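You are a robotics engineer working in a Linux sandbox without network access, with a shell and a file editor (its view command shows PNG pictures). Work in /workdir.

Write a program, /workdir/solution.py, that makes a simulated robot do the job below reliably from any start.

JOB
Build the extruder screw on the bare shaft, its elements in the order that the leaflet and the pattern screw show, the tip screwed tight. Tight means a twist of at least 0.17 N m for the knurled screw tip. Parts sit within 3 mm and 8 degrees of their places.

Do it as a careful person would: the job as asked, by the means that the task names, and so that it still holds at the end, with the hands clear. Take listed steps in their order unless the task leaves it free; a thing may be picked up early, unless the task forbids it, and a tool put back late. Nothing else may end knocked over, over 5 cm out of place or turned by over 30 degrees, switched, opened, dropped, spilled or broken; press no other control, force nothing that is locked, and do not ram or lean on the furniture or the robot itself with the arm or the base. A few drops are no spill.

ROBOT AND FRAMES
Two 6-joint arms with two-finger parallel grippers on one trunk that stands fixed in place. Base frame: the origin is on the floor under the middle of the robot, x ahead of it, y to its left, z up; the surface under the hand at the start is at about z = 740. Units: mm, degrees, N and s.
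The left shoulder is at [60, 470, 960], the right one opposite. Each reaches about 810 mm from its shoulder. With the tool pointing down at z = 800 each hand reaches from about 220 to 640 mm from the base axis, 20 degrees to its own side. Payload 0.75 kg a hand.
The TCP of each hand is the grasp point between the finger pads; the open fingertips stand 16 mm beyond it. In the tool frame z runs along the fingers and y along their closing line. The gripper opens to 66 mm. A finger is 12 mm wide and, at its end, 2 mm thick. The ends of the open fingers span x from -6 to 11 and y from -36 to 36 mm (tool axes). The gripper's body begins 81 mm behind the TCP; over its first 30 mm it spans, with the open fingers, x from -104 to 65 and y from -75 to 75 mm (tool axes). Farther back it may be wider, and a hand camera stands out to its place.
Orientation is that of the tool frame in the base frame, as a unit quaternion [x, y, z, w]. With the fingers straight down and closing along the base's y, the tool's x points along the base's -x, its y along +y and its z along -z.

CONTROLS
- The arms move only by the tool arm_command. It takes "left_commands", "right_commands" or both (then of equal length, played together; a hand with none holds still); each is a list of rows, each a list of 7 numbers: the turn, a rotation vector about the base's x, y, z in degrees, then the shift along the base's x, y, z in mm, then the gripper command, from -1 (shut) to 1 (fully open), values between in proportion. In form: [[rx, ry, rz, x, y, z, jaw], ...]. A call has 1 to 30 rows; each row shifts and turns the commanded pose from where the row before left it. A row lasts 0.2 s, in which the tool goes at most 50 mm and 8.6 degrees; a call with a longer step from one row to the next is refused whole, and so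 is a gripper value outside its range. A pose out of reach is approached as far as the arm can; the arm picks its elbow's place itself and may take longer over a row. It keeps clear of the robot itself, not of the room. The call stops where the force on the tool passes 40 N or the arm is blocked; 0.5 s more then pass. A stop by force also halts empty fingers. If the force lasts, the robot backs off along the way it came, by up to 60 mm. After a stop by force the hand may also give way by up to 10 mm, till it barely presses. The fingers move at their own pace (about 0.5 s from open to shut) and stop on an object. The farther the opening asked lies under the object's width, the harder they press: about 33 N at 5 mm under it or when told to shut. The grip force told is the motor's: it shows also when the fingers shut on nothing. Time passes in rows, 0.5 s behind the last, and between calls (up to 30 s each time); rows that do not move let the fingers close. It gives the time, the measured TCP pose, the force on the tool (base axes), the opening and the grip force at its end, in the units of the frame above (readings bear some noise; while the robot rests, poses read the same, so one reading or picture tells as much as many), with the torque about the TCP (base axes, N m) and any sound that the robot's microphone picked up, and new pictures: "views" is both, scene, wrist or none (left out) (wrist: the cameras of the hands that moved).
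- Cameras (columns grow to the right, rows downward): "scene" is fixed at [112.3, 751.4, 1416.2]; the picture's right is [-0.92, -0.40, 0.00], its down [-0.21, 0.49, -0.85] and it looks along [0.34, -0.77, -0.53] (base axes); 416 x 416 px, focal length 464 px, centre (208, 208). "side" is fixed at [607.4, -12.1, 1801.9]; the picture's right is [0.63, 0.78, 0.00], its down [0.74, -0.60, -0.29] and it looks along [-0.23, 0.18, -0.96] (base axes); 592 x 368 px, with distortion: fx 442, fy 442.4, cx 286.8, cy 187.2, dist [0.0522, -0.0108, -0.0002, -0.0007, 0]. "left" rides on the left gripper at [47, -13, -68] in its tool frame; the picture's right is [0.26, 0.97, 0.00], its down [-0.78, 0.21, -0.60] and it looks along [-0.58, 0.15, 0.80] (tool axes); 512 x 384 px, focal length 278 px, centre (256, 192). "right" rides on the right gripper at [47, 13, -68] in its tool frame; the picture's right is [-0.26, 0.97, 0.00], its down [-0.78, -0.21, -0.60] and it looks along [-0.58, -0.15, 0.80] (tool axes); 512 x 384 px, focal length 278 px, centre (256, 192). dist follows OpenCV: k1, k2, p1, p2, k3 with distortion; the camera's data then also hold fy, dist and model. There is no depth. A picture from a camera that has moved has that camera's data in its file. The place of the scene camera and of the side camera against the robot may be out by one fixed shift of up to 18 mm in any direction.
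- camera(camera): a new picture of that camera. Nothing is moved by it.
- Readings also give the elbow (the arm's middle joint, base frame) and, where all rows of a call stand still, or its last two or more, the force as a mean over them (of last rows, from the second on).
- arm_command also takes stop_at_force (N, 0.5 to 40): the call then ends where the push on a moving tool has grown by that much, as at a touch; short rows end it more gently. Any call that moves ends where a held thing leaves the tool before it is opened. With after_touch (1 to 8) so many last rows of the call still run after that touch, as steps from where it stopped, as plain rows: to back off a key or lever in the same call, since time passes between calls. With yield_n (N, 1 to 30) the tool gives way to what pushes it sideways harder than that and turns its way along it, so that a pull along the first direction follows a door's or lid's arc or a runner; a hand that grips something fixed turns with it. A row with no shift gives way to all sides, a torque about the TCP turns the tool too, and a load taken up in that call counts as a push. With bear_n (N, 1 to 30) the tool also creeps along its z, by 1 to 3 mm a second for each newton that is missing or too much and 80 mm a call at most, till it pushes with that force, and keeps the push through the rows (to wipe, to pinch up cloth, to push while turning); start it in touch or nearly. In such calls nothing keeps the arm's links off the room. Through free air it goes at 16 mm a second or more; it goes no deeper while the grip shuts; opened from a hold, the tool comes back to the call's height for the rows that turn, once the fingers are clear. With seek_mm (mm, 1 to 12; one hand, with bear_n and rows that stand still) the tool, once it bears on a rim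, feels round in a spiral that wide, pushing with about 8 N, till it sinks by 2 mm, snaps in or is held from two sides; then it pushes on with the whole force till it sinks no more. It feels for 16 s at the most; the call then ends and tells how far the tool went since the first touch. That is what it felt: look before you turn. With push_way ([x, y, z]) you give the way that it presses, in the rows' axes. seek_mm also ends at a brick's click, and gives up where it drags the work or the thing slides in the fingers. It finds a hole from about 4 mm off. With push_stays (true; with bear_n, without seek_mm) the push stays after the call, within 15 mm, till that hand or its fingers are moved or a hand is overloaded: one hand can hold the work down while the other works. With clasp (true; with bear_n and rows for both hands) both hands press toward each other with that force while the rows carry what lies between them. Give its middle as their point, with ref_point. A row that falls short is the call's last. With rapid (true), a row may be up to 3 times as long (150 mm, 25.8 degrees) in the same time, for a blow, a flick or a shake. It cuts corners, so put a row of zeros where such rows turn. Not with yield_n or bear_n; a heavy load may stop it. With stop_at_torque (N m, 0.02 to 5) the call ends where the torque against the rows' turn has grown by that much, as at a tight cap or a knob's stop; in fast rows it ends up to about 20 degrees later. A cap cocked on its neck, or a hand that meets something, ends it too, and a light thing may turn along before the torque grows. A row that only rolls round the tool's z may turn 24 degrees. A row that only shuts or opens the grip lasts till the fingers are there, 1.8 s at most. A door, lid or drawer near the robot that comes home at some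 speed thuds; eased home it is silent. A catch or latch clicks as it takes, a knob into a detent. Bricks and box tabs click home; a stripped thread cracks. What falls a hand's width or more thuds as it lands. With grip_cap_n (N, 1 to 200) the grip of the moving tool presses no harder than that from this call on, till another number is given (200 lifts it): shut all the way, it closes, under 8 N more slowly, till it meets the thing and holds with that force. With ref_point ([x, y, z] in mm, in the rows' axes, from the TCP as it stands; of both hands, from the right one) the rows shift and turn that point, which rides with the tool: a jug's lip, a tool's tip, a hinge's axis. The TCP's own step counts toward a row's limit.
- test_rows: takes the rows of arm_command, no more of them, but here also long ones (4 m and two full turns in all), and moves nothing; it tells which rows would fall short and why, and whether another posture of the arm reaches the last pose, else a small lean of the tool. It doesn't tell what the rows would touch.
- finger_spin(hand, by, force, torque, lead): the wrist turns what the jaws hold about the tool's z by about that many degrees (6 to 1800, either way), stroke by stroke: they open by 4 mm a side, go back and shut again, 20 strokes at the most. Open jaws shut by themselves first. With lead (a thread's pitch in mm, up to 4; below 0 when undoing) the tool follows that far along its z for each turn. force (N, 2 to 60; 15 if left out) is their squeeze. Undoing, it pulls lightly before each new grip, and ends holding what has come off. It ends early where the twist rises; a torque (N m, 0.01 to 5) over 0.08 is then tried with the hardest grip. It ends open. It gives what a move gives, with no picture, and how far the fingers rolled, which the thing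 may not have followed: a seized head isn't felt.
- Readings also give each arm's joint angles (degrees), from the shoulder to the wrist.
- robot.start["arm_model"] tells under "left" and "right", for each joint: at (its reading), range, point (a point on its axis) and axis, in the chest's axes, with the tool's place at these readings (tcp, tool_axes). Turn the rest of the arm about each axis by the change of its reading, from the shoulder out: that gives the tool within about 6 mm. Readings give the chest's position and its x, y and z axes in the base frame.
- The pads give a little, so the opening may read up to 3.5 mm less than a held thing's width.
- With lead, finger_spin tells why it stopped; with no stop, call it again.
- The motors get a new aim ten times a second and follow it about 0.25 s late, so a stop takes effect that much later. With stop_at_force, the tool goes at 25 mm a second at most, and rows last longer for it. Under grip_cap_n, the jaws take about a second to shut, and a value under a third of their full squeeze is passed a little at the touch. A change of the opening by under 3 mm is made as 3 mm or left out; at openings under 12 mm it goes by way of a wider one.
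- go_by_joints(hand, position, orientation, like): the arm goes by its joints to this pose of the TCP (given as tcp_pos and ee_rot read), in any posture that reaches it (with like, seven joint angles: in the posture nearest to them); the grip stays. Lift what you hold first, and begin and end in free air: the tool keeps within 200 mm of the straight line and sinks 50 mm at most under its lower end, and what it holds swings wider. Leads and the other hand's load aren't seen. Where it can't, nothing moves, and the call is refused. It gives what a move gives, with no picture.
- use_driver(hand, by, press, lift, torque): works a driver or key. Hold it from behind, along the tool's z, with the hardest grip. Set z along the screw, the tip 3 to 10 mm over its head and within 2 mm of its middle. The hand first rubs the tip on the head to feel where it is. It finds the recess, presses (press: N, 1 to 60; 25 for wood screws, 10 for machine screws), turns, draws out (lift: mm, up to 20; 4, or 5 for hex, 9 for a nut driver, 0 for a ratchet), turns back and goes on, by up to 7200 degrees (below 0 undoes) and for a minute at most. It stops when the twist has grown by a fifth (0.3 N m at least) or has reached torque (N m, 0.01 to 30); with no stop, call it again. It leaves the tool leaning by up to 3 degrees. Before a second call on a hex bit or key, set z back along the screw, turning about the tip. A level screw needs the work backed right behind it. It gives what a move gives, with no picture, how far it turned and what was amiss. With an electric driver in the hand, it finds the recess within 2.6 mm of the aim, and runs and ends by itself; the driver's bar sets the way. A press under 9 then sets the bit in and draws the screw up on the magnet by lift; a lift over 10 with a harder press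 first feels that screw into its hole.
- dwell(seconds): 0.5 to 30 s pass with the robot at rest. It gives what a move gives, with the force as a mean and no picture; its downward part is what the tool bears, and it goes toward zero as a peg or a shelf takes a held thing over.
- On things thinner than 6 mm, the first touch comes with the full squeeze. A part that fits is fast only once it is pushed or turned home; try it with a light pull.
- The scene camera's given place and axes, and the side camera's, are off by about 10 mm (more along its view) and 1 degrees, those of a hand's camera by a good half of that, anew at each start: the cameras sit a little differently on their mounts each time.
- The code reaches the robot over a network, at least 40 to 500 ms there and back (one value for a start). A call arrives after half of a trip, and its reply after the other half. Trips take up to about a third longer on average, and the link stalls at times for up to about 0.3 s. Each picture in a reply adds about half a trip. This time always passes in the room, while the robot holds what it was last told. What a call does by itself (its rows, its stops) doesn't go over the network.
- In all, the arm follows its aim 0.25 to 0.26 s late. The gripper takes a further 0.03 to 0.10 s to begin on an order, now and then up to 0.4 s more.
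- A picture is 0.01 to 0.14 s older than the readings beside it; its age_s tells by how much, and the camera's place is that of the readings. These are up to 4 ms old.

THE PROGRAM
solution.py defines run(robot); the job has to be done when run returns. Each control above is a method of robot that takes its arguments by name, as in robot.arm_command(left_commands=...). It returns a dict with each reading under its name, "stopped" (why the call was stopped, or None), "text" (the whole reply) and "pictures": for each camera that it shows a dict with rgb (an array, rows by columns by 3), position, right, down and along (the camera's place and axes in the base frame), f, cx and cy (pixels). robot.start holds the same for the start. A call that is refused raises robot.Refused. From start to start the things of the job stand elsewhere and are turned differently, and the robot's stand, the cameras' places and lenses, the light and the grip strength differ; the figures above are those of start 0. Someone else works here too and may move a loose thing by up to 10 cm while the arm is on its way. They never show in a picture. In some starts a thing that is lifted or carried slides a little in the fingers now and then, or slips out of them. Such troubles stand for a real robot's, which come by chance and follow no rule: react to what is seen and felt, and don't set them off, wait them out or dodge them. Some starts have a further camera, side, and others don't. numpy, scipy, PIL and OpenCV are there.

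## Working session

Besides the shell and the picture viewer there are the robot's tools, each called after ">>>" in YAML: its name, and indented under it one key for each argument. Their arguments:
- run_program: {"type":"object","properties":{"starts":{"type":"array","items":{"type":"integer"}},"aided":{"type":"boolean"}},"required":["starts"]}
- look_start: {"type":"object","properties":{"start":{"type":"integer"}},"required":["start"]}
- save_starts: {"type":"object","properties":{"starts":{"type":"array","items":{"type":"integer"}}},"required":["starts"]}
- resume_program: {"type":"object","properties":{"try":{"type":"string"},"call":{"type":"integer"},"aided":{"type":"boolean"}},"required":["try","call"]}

Start 0 reads:
clock: 0.0
left_tcp_pos: [302.9, 182.9, 1117.4]
left_ee_rot: [0.002, 1.0, 0.005, -0.004]
left_wrist_force: [-0.3, -1.3, 0.4]
left_torque: [0.04, 0.01, 0.0]
left_finger_gap: 66.0
left_grip_force: 0.0
left_joint angles: [49.8, 5.1, 0.0, 72.6, 0.0, 103.1, 49.6]
left_elbow: [116.0, 404.2, 1253.9]
right_tcp_pos: [283.9, -52.0, 1116.6]
right_ee_rot: [-0.003, 1.0, -0.006, -0.004]
right_wrist_force: [-0.8, 1.6, 0.7]
right_torque: [-0.02, 0.05, 0.01]
right_finger_gap: 66.0
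right_grip_force: 0.1
right_joint angles: [61.8, 31.6, 0.0, 32.3, 0.2, 117.0, 61.5]
right_elbow: [158.0, -287.2, 1184.1]
chest position: [-0.0, 0.0, 959.9]
chest axes: [[1.0, 0.0, 0.0], [0.0, 1.0, 0.0], [0.0, 0.0, 1.0]]
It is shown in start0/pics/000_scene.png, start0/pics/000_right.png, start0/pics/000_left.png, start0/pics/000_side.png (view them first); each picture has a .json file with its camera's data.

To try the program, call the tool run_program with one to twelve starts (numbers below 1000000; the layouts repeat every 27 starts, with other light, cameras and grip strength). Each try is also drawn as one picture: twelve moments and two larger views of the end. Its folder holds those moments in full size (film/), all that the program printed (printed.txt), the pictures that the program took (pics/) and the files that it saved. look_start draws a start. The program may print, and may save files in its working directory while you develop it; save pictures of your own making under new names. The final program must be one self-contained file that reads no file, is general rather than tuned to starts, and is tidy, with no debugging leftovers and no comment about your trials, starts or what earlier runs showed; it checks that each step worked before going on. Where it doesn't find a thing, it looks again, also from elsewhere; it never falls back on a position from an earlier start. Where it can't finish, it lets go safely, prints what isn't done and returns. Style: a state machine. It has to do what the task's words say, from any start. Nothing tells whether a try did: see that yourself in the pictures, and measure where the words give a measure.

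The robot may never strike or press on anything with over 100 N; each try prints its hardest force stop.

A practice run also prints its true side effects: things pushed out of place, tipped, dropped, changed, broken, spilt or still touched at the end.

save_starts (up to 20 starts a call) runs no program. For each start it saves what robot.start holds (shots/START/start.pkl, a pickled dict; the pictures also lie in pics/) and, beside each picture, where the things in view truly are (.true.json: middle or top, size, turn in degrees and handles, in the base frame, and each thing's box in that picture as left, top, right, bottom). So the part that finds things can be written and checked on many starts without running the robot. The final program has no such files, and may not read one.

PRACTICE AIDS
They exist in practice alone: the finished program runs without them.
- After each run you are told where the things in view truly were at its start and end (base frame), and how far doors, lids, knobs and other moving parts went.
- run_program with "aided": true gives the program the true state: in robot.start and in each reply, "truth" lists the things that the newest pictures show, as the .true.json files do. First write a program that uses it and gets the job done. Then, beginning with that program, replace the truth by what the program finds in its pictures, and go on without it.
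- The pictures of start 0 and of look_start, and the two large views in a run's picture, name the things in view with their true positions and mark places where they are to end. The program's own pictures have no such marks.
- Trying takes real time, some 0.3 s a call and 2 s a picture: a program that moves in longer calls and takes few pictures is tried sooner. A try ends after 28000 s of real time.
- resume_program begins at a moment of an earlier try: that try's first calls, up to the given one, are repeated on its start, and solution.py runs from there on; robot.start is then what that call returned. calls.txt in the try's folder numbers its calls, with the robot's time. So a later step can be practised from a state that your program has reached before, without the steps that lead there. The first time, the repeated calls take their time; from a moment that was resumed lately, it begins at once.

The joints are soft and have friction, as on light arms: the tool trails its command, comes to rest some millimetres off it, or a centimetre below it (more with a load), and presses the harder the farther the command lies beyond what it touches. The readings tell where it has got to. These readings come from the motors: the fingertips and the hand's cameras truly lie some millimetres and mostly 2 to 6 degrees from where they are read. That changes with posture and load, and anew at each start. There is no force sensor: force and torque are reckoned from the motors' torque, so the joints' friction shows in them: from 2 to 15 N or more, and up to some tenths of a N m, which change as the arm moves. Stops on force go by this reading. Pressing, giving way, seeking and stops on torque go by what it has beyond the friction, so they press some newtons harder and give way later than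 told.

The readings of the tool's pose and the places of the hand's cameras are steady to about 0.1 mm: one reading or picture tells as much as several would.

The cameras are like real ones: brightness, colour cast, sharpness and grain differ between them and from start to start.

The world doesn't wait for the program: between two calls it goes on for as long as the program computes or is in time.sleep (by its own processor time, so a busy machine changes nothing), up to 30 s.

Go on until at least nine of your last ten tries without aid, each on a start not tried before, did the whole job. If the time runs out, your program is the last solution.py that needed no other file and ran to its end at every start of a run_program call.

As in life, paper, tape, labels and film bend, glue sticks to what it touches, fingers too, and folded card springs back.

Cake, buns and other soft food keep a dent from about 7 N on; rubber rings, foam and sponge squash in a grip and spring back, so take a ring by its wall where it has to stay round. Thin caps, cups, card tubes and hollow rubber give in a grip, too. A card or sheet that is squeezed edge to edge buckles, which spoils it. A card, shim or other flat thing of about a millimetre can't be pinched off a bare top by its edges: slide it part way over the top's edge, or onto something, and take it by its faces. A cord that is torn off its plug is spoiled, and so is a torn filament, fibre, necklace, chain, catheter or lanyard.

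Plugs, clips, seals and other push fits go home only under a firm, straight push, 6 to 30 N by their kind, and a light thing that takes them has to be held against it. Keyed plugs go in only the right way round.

```bash
cd /workdir; ls -laR . | head -50; for f in start0/pics/*.json; do echo $f; cat $f; echo; done; nproc; free -g; python3 -c "import numpy, scipy, cv2, PIL; print(numpy.__version__, scipy.__version__, cv2.__version__, PIL.__version__)"
```

```text
.:
total 16
drwxr-xr-x  4 agent agent 4096 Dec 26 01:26 .
drwxr-xr-x 22 root  root  4096 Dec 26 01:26 ..
drwxr-xr-x  2 agent agent 4096 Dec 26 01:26 pics
drwxr-xr-x  3 agent agent 4096 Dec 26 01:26 start0

./pics:
total 8
drwxr-xr-x 2 agent agent 4096 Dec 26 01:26 .
drwxr-xr-x 4 agent agent 4096 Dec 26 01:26 ..

./start0:
total 12
drwxr-xr-x 3 agent agent 4096 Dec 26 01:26 .
drwxr-xr-x 4 agent agent 4096 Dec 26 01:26 ..
drwxr-xr-x 2 agent agent 4096 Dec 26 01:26 pics

./start0/pics:
total 1132
drwxr-xr-x 2 agent agent   4096 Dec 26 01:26 .
drwxr-xr-x 3 agent agent   4096 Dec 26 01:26 ..
-rw-r--r-- 1 agent agent    195 Jan  1  1970 000_left.json
-rw-r--r-- 1 agent agent 256199 Jan  1  1970 000_left.png
-rw-r--r-- 1 agent agent    198 Jan  1  1970 000_right.json
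-rw-r--r-- 1 agent agent 243023 Jan  1  1970 000_right.png
-rw-r--r-- 1 agent agent    195 Jan  1  1970 000_scene.json
-rw-r--r-- 1 agent agent 286261 Jan  1  1970 000_scene.png
-rw-r--r-- 1 agent agent    275 Jan  1  1970 000_side.json
-rw-r--r-- 1 agent agent 343365 Jan  1  1970 000_side.png
start0/pics/000_left.json
{"position": [256.1, 168.8, 1185.6], "right": [-0.252, 0.9677, 0.0133], "down": [0.7832, 0.1959, 0.5901], "along": [0.5684, 0.1592, -0.8072], "f": 278.1, "cx": 256.0, "cy": 192.0, "age_s": 0.105}
start0/pics/000_right.json
{"position": [237.6, -39.0, 1184.7], "right": [0.2524, 0.9675, -0.0156], "down": [0.7826, -0.1947, 0.5914], "along": [0.5691, -0.1614, -0.8062], "f": 278.1, "cx": 256.0, "cy": 192.0, "age_s": 0.088}
start0/pics/000_scene.json
{"position": [112.3, 751.4, 1416.2], "right": [-0.9168, -0.3993, 0.0], "down": [-0.2134, 0.49, -0.8452], "along": [0.3375, -0.7749, -0.5345], "f": 463.7, "cx": 208.0, "cy": 208.0, "age_s": 0.073}
start0/pics/000_side.json
{"position": [607.4, -12.1, 1801.9], "right": [0.6284, 0.7779, 0.0], "down": [0.7436, -0.6007, -0.2937], "along": [-0.2285, 0.1846, -0.9559], "f": 442.0, "cx": 286.8, "cy": 187.2, "fy": 442.4, "dist": [0.0522, -0.0108, -0.0002, -0.0007, 0], "model": "radial", "age_s": 0.072}
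2
               total        used        free      shared  buff/cache   available
Mem:               3           0           3           0           0           3
Swap:              0           0           0
2.3.5 1.16.1 4.12.0 12.3.0
```

View /workdir/start0/pics/000_scene.png

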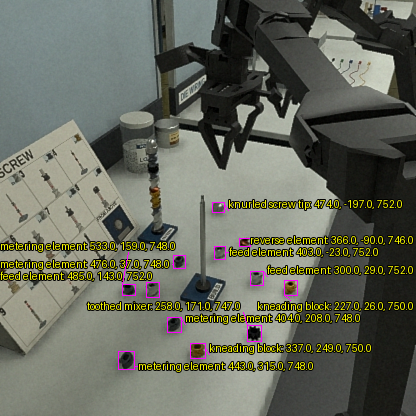

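View /workdir/start0/pics/000_right.png

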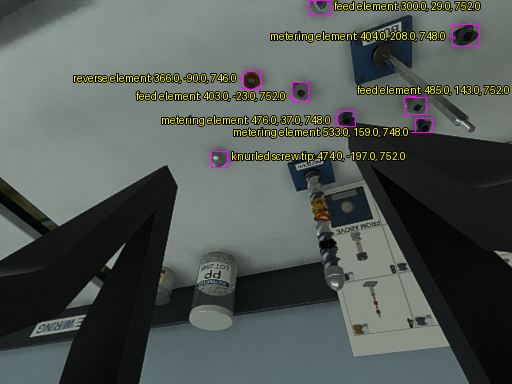

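View /workdir/start0/pics/000_left.png

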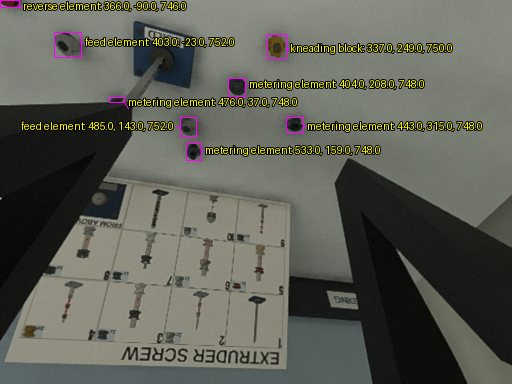

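View /workdir/start0/pics/000_side.png

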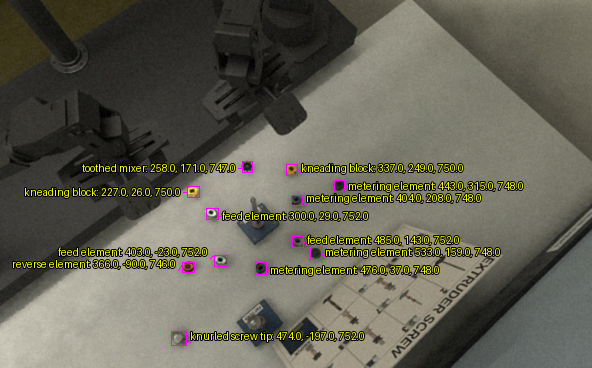

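>>> save_starts:
  starts: [0,1,2,3,4,5,6,7,8,9,10,11,12,13,14,15,16,17,18,19]

```text
shots/0: start.pkl, pics/000_scene.true.json, pics/000_right.true.json, pics/000_left.true.json, pics/000_side.true.json
shots/1: start.pkl, pics/000_scene.true.json, pics/000_right.true.json, pics/000_left.true.json, pics/000_side.true.json
shots/2: start.pkl, pics/000_scene.true.json, pics/000_right.true.json, pics/000_left.true.json, pics/000_side.true.json
shots/3: start.pkl, pics/000_scene.true.json, pics/000_right.true.json, pics/000_left.true.json, pics/000_side.true.json
shots/4: start.pkl, pics/000_scene.true.json, pics/000_right.true.json, pics/000_left.true.json, pics/000_side.true.json
shots/5: start.pkl, pics/000_scene.true.json, pics/000_right.true.json, pics/000_left.true.json, pics/000_side.true.json
shots/6: start.pkl, pics/000_scene.true.json, pics/000_right.true.json, pics/000_left.true.json, pics/000_side.true.json
shots/7: start.pkl, pics/000_scene.true.json, pics/000_right.true.json, pics/000_left.true.json, pics/000_side.true.json
shots/8: start.pkl, pics/000_scene.true.json, pics/000_right.true.json, pics/000_left.true.json, pics/000_side.true.json
shots/9: start.pkl, pics/000_scene.true.json, pics/000_right.true.json, pics/000_left.true.json, pics/000_side.true.json
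shots/10: start.pkl, pics/000_scene.true.json, pics/000_right.true.json, pics/000_left.true.json, pics/000_side.true.json
shots/11: start.pkl, pics/000_scene.true.json, pics/000_right.true.json, pics/000_left.true.json, pics/000_side.true.json
shots/12: start.pkl, pics/000_scene.true.json, pics/000_right.true.json, pics/000_left.true.json, pics/000_side.true.json
shots/13: start.pkl, pics/000_scene.true.json, pics/000_right.true.json, pics/000_left.true.json, pics/000_side.true.json
shots/14: start.pkl, pics/000_scene.true.json, pics/000_right.true.json, pics/000_left.true.json, pics/000_side.true.json
shots/15: start.pkl, pics/000_scene.true.json, pics/000_right.true.json, pics/000_left.true.json, pics/000_side.true.json
shots/16: start.pkl, pics/000_scene.true.json, pics/000_right.true.json, pics/000_left.true.json, pics/000_side.true.json
shots/17: start.pkl, pics/000_scene.true.json, pics/000_right.true.json, pics/000_left.true.json, pics/000_side.true.json
shots/18: start.pkl, pics/000_scene.true.json, pics/000_right.true.json, pics/000_left.true.json, pics/000_side.true.json
shots/19: start.pkl, pics/000_scene.true.json, pics/000_right.true.json, pics/000_left.true.json, pics/000_side.true.json
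```

>>> save_starts:
  starts: [20,21,22,23,24,25,26,27,28,29,30,31,32,33,34,35,36,37,38,39]

```text
shots/20: start.pkl, pics/000_scene.true.json, pics/000_right.true.json, pics/000_left.true.json, pics/000_side.true.json
shots/21: start.pkl, pics/000_scene.true.json, pics/000_right.true.json, pics/000_left.true.json, pics/000_side.true.json
shots/22: start.pkl, pics/000_scene.true.json, pics/000_right.true.json, pics/000_left.true.json, pics/000_side.true.json
shots/23: start.pkl, pics/000_scene.true.json, pics/000_right.true.json, pics/000_left.true.json, pics/000_side.true.json
shots/24: start.pkl, pics/000_scene.true.json, pics/000_right.true.json, pics/000_left.true.json, pics/000_side.true.json
shots/25: start.pkl, pics/000_scene.true.json, pics/000_right.true.json, pics/000_left.true.json, pics/000_side.true.json
shots/26: start.pkl, pics/000_scene.true.json, pics/000_right.true.json, pics/000_left.true.json, pics/000_side.true.json
shots/27: start.pkl, pics/000_scene.true.json, pics/000_right.true.json, pics/000_left.true.json, pics/000_side.true.json
shots/28: start.pkl, pics/000_scene.true.json, pics/000_right.true.json, pics/000_left.true.json, pics/000_side.true.json
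shots/29: start.pkl, pics/000_scene.true.json, pics/000_right.true.json, pics/000_left.true.json, pics/000_side.true.json
shots/30: start.pkl, pics/000_scene.true.json, pics/000_right.true.json, pics/000_left.true.json, pics/000_side.true.json
shots/31: start.pkl, pics/000_scene.true.json, pics/000_right.true.json, pics/000_left.true.json, pics/000_side.true.json
shots/32: start.pkl, pics/000_scene.true.json, pics/000_right.true.json, pics/000_left.true.json, pics/000_side.true.json
shots/33: start.pkl, pics/000_scene.true.json, pics/000_right.true.json, pics/000_left.true.json, pics/000_side.true.json
shots/34: start.pkl, pics/000_scene.true.json, pics/000_right.true.json, pics/000_left.true.json, pics/000_side.true.json
shots/35: start.pkl, pics/000_scene.true.json, pics/000_right.true.json, pics/000_left.true.json, pics/000_side.true.json
shots/36: start.pkl, pics/000_scene.true.json, pics/000_right.true.json, pics/000_left.true.json, pics/000_side.true.json
shots/37: start.pkl, pics/000_scene.true.json, pics/000_right.true.json, pics/000_left.true.json, pics/000_side.true.json
shots/38: start.pkl, pics/000_scene.true.json, pics/000_right.true.json, pics/000_left.true.json, pics/000_side.true.json
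shots/39: start.pkl, pics/000_scene.true.json, pics/000_right.true.json, pics/000_left.true.json, pics/000_side.true.json
```

```bash
cd /workdir; ls -R shots/0; cat shots/0/pics/000_side.true.json; echo; python3 -c "
import pickle
d=pickle.load(open('shots/0/start.pkl','rb'))
for k,v in d.items():
    if k=='pictures':
        for c,p in v.items(): print(c,{a:(b if a!='rgb' else b.shape) for a,b in p.items()})
    else: print(k,':',v)
"
```

```text
shots/0:
pics
start.pkl

shots/0/pics:
000_left.json
000_left.png
000_left.true.json
000_right.json
000_right.png
000_right.true.json
000_scene.json
000_scene.png
000_scene.true.json
000_side.json
000_side.png
000_side.true.json
{"time_s": 0.0, "things": [{"name": "feed element", "centre": [485.0, 143.0, 752.0], "size": [25.0, 25.0, 24.0], "yaw": -129.0, "tilt": 0, "foot_top_z": [740.0, 764.0], "box": [292, 236, 303, 247]}, {"name": "feed element", "centre": [300.0, 29.0, 752.0], "size": [25.0, 25.0, 24.0], "yaw": 28.0, "tilt": 0, "foot_top_z": [740.0, 764.0], "box": [206, 208, 218, 219]}, {"name": "metering element", "centre": [443.0, 315.0, 748.0], "size": [25.0, 25.0, 16.0], "yaw": -72.0, "tilt": 0, "foot_top_z": [740.0, 756.0], "box": [334, 180, 344, 191]}, {"name": "kneading block", "centre": [337.0, 249.0, 750.0], "size": [25.0, 25.0, 20.0], "yaw": 27.0, "tilt": 0, "foot_top_z": [740.0, 760.0], "box": [286, 164, 297, 175]}, {"name": "kneading block", "centre": [227.0, 26.0, 750.0], "size": [25.0, 25.0, 20.0], "yaw": 66.0, "tilt": 0, "foot_top_z": [740.0, 760.0], "box": [187, 186, 199, 197]}, {"name": "reverse element", "centre": [366.0, -90.0, 746.0], "size": [25.0, 25.0, 12.0], "yaw": 53.0, "tilt": 0, "foot_top_z": [740.0, 752.0], "box": [182, 262, 194, 272]}, {"name": "feed element", "centre": [403.0, -23.0, 752.0],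 "size": [25.0, 25.0, 24.0], "yaw": -144.0, "tilt": 0, "foot_top_z": [740.0, 764.0], "box": [214, 255, 227, 266]}, {"name": "metering element", "centre": [404.0, 208.0, 748.0], "size": [25.0, 25.0, 16.0], "yaw": -106.0, "tilt": 0, "foot_top_z": [740.0, 756.0], "box": [291, 195, 302, 205]}, {"name": "toothed mixer", "centre": [258.0, 171.0, 747.0], "size": [25.0, 25.0, 14.0], "yaw": 8.0, "tilt": 0, "foot_top_z": [740.0, 754.0], "box": [242, 161, 252, 172]}, {"name": "metering element", "centre": [476.0, 37.0, 748.0], "size": [25.0, 25.0, 16.0], "yaw": 91.0, "tilt": 0, "foot_top_z": [740.0, 756.0], "box": [255, 262, 266, 274]}, {"name": "metering element", "centre": [533.0, 159.0, 748.0], "size": [25.0, 25.0, 16.0], "yaw": -173.0, "tilt": 0, "foot_top_z": [740.0, 756.0], "box": [310, 247, 321, 259]}, {"name": "knurled screw tip", "centre": [474.0, -197.0, 752.0], "size": [24.0, 24.0, 29.0], "yaw": -162.0, "tilt": 90, "foot_top_z": [740.0, 764.0], "box": [171, 331, 186, 345]}]}
stopped : None
text : clock: 0.0
left_tcp_pos: [302.9, 182.9, 1117.4]
left_ee_rot: [0.002, 1.0, 0.005, -0.004]
left_wrist_force: [-0.3, -1.3, 0.4]
left_torque: [0.04, 0.01, 0.0]
left_finger_gap: 66.0
left_grip_force: 0.0
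left_joint angles: [49.8, 5.1, 0.0, 72.6, 0.0, 103.1, 49.6]
left_elbow: [116.0, 404.2, 1253.9]
right_tcp_pos: [283.9, -52.0, 1116.6]
right_ee_rot: [-0.003, 1.0, -0.006, -0.004]
right_wrist_force: [-0.8, 1.6, 0.7]
right_torque: [-0.02, 0.05, 0.01]
right_finger_gap: 66.0
right_grip_force: 0.1
right_joint angles: [61.8, 31.6, 0.0, 32.3, 0.2, 117.0, 61.5]
right_elbow: [158.0, -287.2, 1184.1]
chest position: [-0.0, 0.0, 959.9]
chest axes: [[1.0, 0.0, 0.0], [0.0, 1.0, 0.0], [0.0, 0.0, 1.0]]
clock : 0.0
left_tcp_pos : [302.9, 182.9, 1117.4]
left_ee_rot : [0.002, 1.0, 0.005, -0.004]
left_wrist_force : [-0.3, -1.3, 0.4]
left_torque : [0.04, 0.01, 0.0]
left_finger_gap : 66.0
left_grip_force : 0.0
left_joint angles : [49.8, 5.1, 0.0, 72.6, 0.0, 103.1, 49.6]
left_elbow : [116.0, 404.2, 1253.9]
right_tcp_pos : [283.9, -52.0, 1116.6]
right_ee_rot : [-0.003, 1.0, -0.006, -0.004]
right_wrist_force : [-0.8, 1.6, 0.7]
right_torque : [-0.02, 0.05, 0.01]
right_finger_gap : 66.0
right_grip_force : 0.1
right_joint angles : [61.8, 31.6, 0.0, 32.3, 0.2, 117.0, 61.5]
right_elbow : [158.0, -287.2, 1184.1]
chest position : [-0.0, 0.0, 959.9]
chest axes : [[1.0, 0.0, 0.0], [0.0, 1.0, 0.0], [0.0, 0.0, 1.0]]
scene {'position': array([ 112.3,  751.4, 1416.2]), 'right': array([-0.9168, -0.3993,  0.    ]), 'down': array([-0.2134,  0.49  , -0.8452]), 'along': array([ 0.3375, -0.7749, -0.5345]), 'f': 463.7, 'cx': 208.0, 'cy': 208.0, 'age_s': 0.073, 'rgb': (416, 416, 3)}
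right {'position': array([ 237.6,  -39. , 1184.7]), 'right': array([ 0.2524,  0.9675, -0.0156]), 'down': array([ 0.7826, -0.1947,  0.5914]), 'along': array([ 0.5691, -0.1614, -0.8062]), 'f': 278.1, 'cx': 256.0, 'cy': 192.0, 'age_s': 0.088, 'rgb': (384, 512, 3)}
left {'position': array([ 256.1,  168.8, 1185.6]), 'right': array([-0.252 ,  0.9677,  0.0133]), 'down': array([0.7832, 0.1959, 0.5901]), 'along': array([ 0.5684,  0.1592, -0.8072]), 'f': 278.1, 'cx': 256.0, 'cy': 192.0, 'age_s': 0.105, 'rgb': (384, 512, 3)}
side {'position': array([ 607.4,  -12.1, 1801.9]), 'right': array([0.6284, 0.7779, 0.    ]), 'down': array([ 0.7436, -0.6007, -0.2937]), 'along': array([-0.2285,  0.1846, -0.9559]), 'f': 442.0, 'cx': 286.8, 'cy': 187.2, 'fy': 442.4, 'dist': array([ 0.0522, -0.0108, -0.0002, -0.0007,  0.    ]), 'model': 'radial', 'age_s': 0.072, 'rgb': (368, 592, 3)}
arm_model : {'left': {'at': [49.76, 5.1, 0.0, 72.63, 0.04, 103.13, 49.55], 'range': [[-175.0, 175.0], [-104.0, 70.0], [0.0, 0.0], [2.0, 178.0], [-175.0, 175.0], [-105.0, 126.0], [-175.0, 175.0]], 'point': [[60.0, 470.0, -48.0], [60.0, 470.0, 0.0], [60.0, 470.0, 0.0], [115.6, 404.3, 293.5], [241.8, 255.2, 336.0], [304.9, 180.6, 357.2], [303.8, 181.7, 252.5]], 'axis': [[0.0, 0.0, -1.0], [0.7634, 0.646, 0.0], [0.0, 0.0, 0.0], [0.7634, 0.646, 0.0], [-0.6312, 0.7459, -0.2124], [0.7635, 0.6458, -0.0007], [0.0103, -0.0111, 0.9999]], 'slides': [False, False, False, False, False, False, False], 'tcp': [302.9, 182.8, 157.5], 'tool_axes': [[-1.0, 0.0029, 0.0095], [0.0031, 0.9999, 0.0111], [-0.0095, 0.0111, -0.9999]]}, 'right': {'at': [61.76, 31.63, 0.0, 32.27, 0.16, 117.02, 61.5], 'range': [[-175.0, 175.0], [-104.0, 70.0], [0.0, 0.0], [2.0, 178.0], [-175.0, 175.0], [-105.0, 126.0], [-175.0, 175.0]], 'point': [[60.0, -470.0, -48.1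], [60.0, -470.0, 0.0], [60.0, -470.0, 0.0], [158.4, -286.7, 224.2], [243.4, -128.5, 312.2], [285.9, -49.4, 356.2], [284.9, -50.7, 251.5]], 'axis': [[0.0, 0.0, 1.0], [-0.881, 0.4732, 0.0], [0.0, 0.0, 0.0], [-0.881, 0.4732, 0.0], [0.4249, 0.7911, 0.4399], [-0.8815, 0.4721, 0.0025], [-0.0098, -0.013, -0.9999]], 'slides': [False, False, False, False, False, False, False], 'tcp': [284.0, -52.0, 156.5], 'tool_axes': [[-0.9999, -0.0049, 0.0091], [-0.005, 0.9999, -0.0129], [-0.009, -0.0129, -0.9999]]}}
```

```bash
cd /workdir; mkdir -p tmp; cat > mont.py <<'E'
import sys, cv2, numpy as np
def mont(imgs, cols, out, scale=1, interp=cv2.INTER_CUBIC):
    imgs=[cv2.resize(i,None,fx=scale,fy=scale,interpolation=interp) if scale!=1 else i for i in imgs]
    h=max(i.shape[0] for i in imgs); w=max(i.shape[1] for i in imgs)
    rows=(len(imgs)+cols-1)//cols
    M=np.zeros((rows*h,cols*w,3),np.uint8)
    for k,i in enumerate(imgs):
        if i.ndim==2: i=cv2.cvtColor(i,cv2.COLOR_GRAY2BGR)
        M[(k//cols)*h:(k//cols)*h+i.shape[0],(k%cols)*w:(k%cols)*w+i.shape[1]]=i
    cv2.imwrite(out,M)
if __name__=='__main__':
    out=sys.argv[1]; cols=int(sys.argv[2]); s=float(sys.argv[3])
    mont([cv2.imread(f) for f in sys.argv[4:]],cols,out,s)
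E
python3 mont.py tmp/a.png 4 1 shots/{0,1,2,3,4,5,6,7,8,9,10,11}/pics/000_scene.png
python3 - <<'E'
import json,glob,collections,pickle
for s in range(40):
    T={}
    for f in glob.glob(f'/workdir/shots/{s}/pics/*.true.json'):
        for t in json.load(open(f))['things']:
            T[(t['name'],tuple(t['centre']))]=t
    c=collections.Counter(k[0] for k in T)
    d=pickle.load(open(f'/workdir/shots/{s}/start.pkl','rb'))
    xs=[k[1][0] for k in T]; ys=[k[1][1] for k in T]
    tip=[t for t in T.values() if 'tip' in t['name']]
    print(s,dict(c),min(xs),max(xs),min(ys),max(ys),set(t['foot_top_z'][0] for t in T.values()),[ (t['centre'],t['tilt']) for t in tip], [t['tilt'] for t in T.values() if t['tilt']>0], list(d['pictures']))
E
```

```text
0 {'feed element': 3, 'metering element': 4, 'kneading block': 2, 'reverse element': 1, 'toothed mixer': 1, 'knurled screw tip': 1} 227.0 533.0 -197.0 315.0 {740.0} [([474.0, -197.0, 752.0], 90)] [90] ['scene', 'right', 'left', 'side']
1 {'feed element': 3, 'metering element': 4, 'kneading block': 2, 'reverse element': 1, 'toothed mixer': 1, 'knurled screw tip': 1} 211.0 543.0 -155.0 415.0 {740.0} [([289.0, -99.0, 752.0], 90)] [90] ['scene', 'right', 'left', 'side']
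2 {'feed element': 3, 'metering element': 4, 'kneading block': 2, 'reverse element': 1, 'toothed mixer': 1, 'knurled screw tip': 1} 301.0 610.0 -224.0 211.0 {740.0} [([610.0, 175.0, 752.0], 90)] [90] ['scene', 'right', 'left', 'side']
3 {'feed element': 3, 'metering element': 4, 'kneading block': 2, 'reverse element': 1, 'toothed mixer': 1, 'knurled screw tip': 1} 291.0 555.0 -204.0 380.0 {740.0} [([402.0, -204.0, 752.0], 90)] [90] ['scene', 'right', 'left', 'side']
4 {'feed element': 3, 'metering element': 4, 'kneading block': 2, 'reverse element': 1, 'toothed mixer': 1, 'knurled screw tip': 1} 201.0 518.0 -200.0 184.0 {740.0} [([518.0, -200.0, 752.0], 90)] [90] ['scene', 'right', 'left', 'side']
5 {'feed element': 3, 'metering element': 4, 'kneading block': 2, 'reverse element': 1, 'toothed mixer': 1, 'knurled screw tip': 1} 262.0 511.0 -89.0 407.0 {740.0} [([444.0, -89.0, 752.0], 90)] [90] ['scene', 'right', 'left', 'side']
6 {'feed element': 3, 'metering element': 4, 'kneading block': 2, 'reverse element': 1, 'toothed mixer': 1, 'knurled screw tip': 1} 302.0 590.0 -187.0 299.0 {740.0} [([354.0, -187.0, 752.0], 90)] [90] ['scene', 'right', 'left', 'side']
7 {'feed element': 3, 'metering element': 4, 'kneading block': 2, 'reverse element': 1, 'toothed mixer': 1, 'knurled screw tip': 1} 344.0 655.0 -277.0 371.0 {740.0} [([441.0, 216.0, 752.0], 90)] [90] ['scene', 'right', 'left', 'side']
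8 {'feed element': 3, 'metering element': 4, 'kneading block': 2, 'reverse element': 1, 'toothed mixer': 1, 'knurled screw tip': 1} 237.0 518.0 -375.0 136.0 {740.0} [([327.0, -36.0, 752.0], 90)] [90] ['scene', 'right', 'left', 'side']
9 {'feed element': 3, 'metering element': 4, 'kneading block': 2, 'reverse element': 1, 'toothed mixer': 1, 'knurled screw tip': 1} 247.0 528.0 -375.0 218.0 {740.0} [([456.0, 60.0, 752.0], 90)] [90] ['scene', 'right', 'left', 'side']
10 {'feed element': 3, 'metering element': 4, 'kneading block': 2, 'reverse element': 1, 'toothed mixer': 1, 'knurled screw tip': 1} 218.0 553.0 -328.0 102.0 {740.0} [([385.0, -261.0, 752.0], 90)] [90] ['scene', 'right', 'left', 'side']
11 {'feed element': 3, 'metering element': 4, 'kneading block': 2, 'reverse element': 1, 'toothed mixer': 1, 'knurled screw tip': 1} 196.0 546.0 -246.0 275.0 {740.0} [([546.0, 131.0, 752.0], 90)] [90] ['scene', 'right', 'left', 'side']
12 {'feed element': 3, 'metering element': 4, 'kneading block': 2, 'reverse element': 1, 'toothed mixer': 1, 'knurled screw tip': 1} 225.0 456.0 -209.0 252.0 {740.0} [([225.0, -43.0, 752.0], 90)] [90] ['scene', 'right', 'left', 'side']
13 {'feed element': 3, 'metering element': 4, 'kneading block': 2, 'reverse element': 1, 'toothed mixer': 1, 'knurled screw tip': 1} 258.0 618.0 -203.0 355.0 {740.0} [([561.0, 166.0, 752.0], 90)] [90] ['scene', 'right', 'left', 'side']
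14 {'feed element': 3, 'metering element': 4, 'kneading block': 2, 'reverse element': 1, 'toothed mixer': 1, 'knurled screw tip': 1} 280.0 550.0 -368.0 216.0 {740.0} [([336.0, -117.0, 752.0], 90)] [90] ['scene', 'right', 'left', 'side']
15 {'feed element': 3, 'metering element': 4, 'kneading block': 2, 'reverse element': 1, 'toothed mixer': 1, 'knurled screw tip': 1} 248.0 561.0 -368.0 201.0 {740.0} [([553.0, -102.0, 752.0], 90)] [90] ['scene', 'right', 'left', 'side']
16 {'feed element': 3, 'metering element': 4, 'kneading block': 2, 'reverse element': 1, 'toothed mixer': 1, 'knurled screw tip': 1} 259.0 517.0 -237.0 286.0 {740.0} [([311.0, -192.0, 752.0], 90)] [90] ['scene', 'right', 'left', 'side']
17 {'feed element': 3, 'metering element': 4, 'kneading block': 2, 'reverse element': 1, 'toothed mixer': 1, 'knurled screw tip': 1} 224.0 498.0 -266.0 245.0 {740.0} [([297.0, -262.0, 752.0], 90)] [90] ['scene', 'right', 'left', 'side']
18 {'feed element': 3, 'metering element': 4, 'kneading block': 2, 'reverse element': 1, 'toothed mixer': 1, 'knurled screw tip': 1} 307.0 567.0 -167.0 330.0 {740.0} [([335.0, -106.0, 752.0], 90)] [90] ['scene', 'right', 'left', 'side']
19 {'feed element': 3, 'metering element': 4, 'kneading block': 2, 'reverse element': 1, 'toothed mixer': 1, 'knurled screw tip': 1} 287.0 608.0 -336.0 238.0 {740.0} [([393.0, -245.0, 752.0], 90)] [90] ['scene', 'right', 'left', 'side']
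20 {'feed element': 3, 'metering element': 4, 'kneading block': 2, 'reverse element': 1, 'toothed mixer': 1, 'knurled screw tip': 1} 263.0 543.0 -257.0 385.0 {740.0} [([291.0, 163.0, 752.0], 90)] [90] ['scene', 'right', 'left', 'side']
21 {'feed element': 3, 'metering element': 4, 'kneading block': 2, 'reverse element': 1, 'toothed mixer': 1, 'knurled screw tip': 1, 'leaflet': 1} 224.0 665.0 -180.0 301.0 {740.0} [([486.0, -124.0, 752.0], 90)] [90] ['scene', 'right', 'left', 'side']
22 {'feed element': 3, 'metering element': 4, 'kneading block': 2, 'reverse element': 1, 'toothed mixer': 1, 'knurled screw tip': 1} 276.0 547.0 -579.0 190.0 {740.0} [([401.0, -38.0, 752.0], 90)] [90] ['scene', 'right', 'left', 'side']
23 {'feed element': 3, 'metering element': 4, 'kneading block': 2, 'reverse element': 1, 'toothed mixer': 1, 'knurled screw tip': 1} 313.0 625.0 -50.0 382.0 {740.0} [([452.0, 42.0, 752.0], 90)] [90] ['scene', 'right', 'left', 'side']
24 {'feed element': 3, 'metering element': 4, 'kneading block': 2, 'reverse element': 1, 'toothed mixer': 1, 'knurled screw tip': 1} 257.0 602.0 -337.0 248.0 {740.0} [([281.0, -190.0, 752.0], 90)] [90] ['scene', 'right', 'left', 'side']
25 {'feed element': 3, 'metering element': 4, 'kneading block': 2, 'reverse element': 1, 'toothed mixer': 1, 'knurled screw tip': 1} 294.0 649.0 -324.0 245.0 {740.0} [([432.0, -229.0, 752.0], 90)] [90] ['scene', 'right', 'left', 'side']
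26 {'feed element': 3, 'metering element': 4, 'kneading block': 2, 'reverse element': 1, 'toothed mixer': 1, 'knurled screw tip': 1} 221.0 579.0 -312.0 219.0 {740.0} [([303.0, -202.0, 752.0], 90)] [90] ['scene', 'right', 'left', 'side']
27 {'feed element': 3, 'metering element': 4, 'kneading block': 2, 'reverse element': 1, 'toothed mixer': 1, 'knurled screw tip': 1} 227.0 533.0 -197.0 315.0 {740.0} [([474.0, -197.0, 752.0], 90)] [90] ['scene', 'right', 'left', 'side']
28 {'feed element': 3, 'metering element': 4, 'kneading block': 2, 'reverse element': 1, 'toothed mixer': 1, 'knurled screw tip': 1} 211.0 543.0 -155.0 415.0 {740.0} [([289.0, -99.0, 752.0], 90)] [90] ['scene', 'right', 'left', 'side']
29 {'feed element': 3, 'metering element': 4, 'kneading block': 2, 'reverse element': 1, 'toothed mixer': 1, 'knurled screw tip': 1} 301.0 610.0 -224.0 211.0 {740.0} [([610.0, 175.0, 752.0], 90)] [90] ['scene', 'right', 'left', 'side']
30 {'feed element': 3, 'metering element': 4, 'kneading block': 2, 'reverse element': 1, 'toothed mixer': 1, 'knurled screw tip': 1} 291.0 555.0 -204.0 380.0 {740.0} [([402.0, -204.0, 752.0], 90)] [90] ['scene', 'right', 'left', 'side']
31 {'feed element': 3, 'metering element': 4, 'kneading block': 2, 'reverse element': 1, 'toothed mixer': 1, 'knurled screw tip': 1} 201.0 518.0 -200.0 184.0 {740.0} [([518.0, -200.0, 752.0], 90)] [90] ['scene', 'right', 'left', 'side']
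32 {'feed element': 3, 'metering element': 4, 'kneading block': 2, 'reverse element': 1, 'toothed mixer': 1, 'knurled screw tip': 1} 262.0 511.0 -88.0 407.0 {740.0} [([444.0, -88.0, 752.0], 90)] [90] ['scene', 'right', 'left', 'side']
33 {'feed element': 3, 'metering element': 4, 'kneading block': 2, 'reverse element': 1, 'toothed mixer': 1, 'knurled screw tip': 1} 302.0 590.0 -187.0 299.0 {740.0} [([354.0, -187.0, 752.0], 90)] [90] ['scene', 'right', 'left', 'side']
34 {'feed element': 3, 'metering element': 4, 'kneading block': 2, 'reverse element': 1, 'toothed mixer': 1, 'knurled screw tip': 1} 344.0 655.0 -277.0 371.0 {740.0} [([441.0, 216.0, 752.0], 90)] [90] ['scene', 'right', 'left', 'side']
35 {'feed element': 3, 'metering element': 4, 'kneading block': 2, 'reverse element': 1, 'toothed mixer': 1, 'knurled screw tip': 1} 237.0 518.0 -376.0 136.0 {740.0} [([327.0, -36.0, 752.0], 90)] [90] ['scene', 'right', 'left', 'side']
36 {'feed element': 3, 'metering element': 4, 'kneading block': 2, 'reverse element': 1, 'toothed mixer': 1, 'knurled screw tip': 1} 247.0 528.0 -375.0 218.0 {740.0} [([456.0, 60.0, 752.0], 90)] [90] ['scene', 'right', 'left', 'side']
37 {'feed element': 3, 'metering element': 4, 'kneading block': 2, 'reverse element': 1, 'toothed mixer': 1, 'knurled screw tip': 1} 218.0 553.0 -328.0 102.0 {740.0} [([385.0, -261.0, 752.0], 90)] [90] ['scene', 'right', 'left', 'side']
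38 {'feed element': 3, 'metering element': 4, 'kneading block': 2, 'reverse element': 1, 'toothed mixer': 1, 'knurled screw tip': 1} 196.0 546.0 -246.0 275.0 {740.0} [([546.0, 131.0, 752.0], 90)] [90] ['scene', 'right', 'left', 'side']
39 {'feed element': 3, 'metering element': 4, 'kneading block': 2, 'reverse element': 1, 'toothed mixer': 1, 'knurled screw tip': 1} 225.0 456.0 -209.0 252.0 {740.0} [([225.0, -43.0, 752.0], 90)] [90] ['scene', 'right', 'left', 'side']
```

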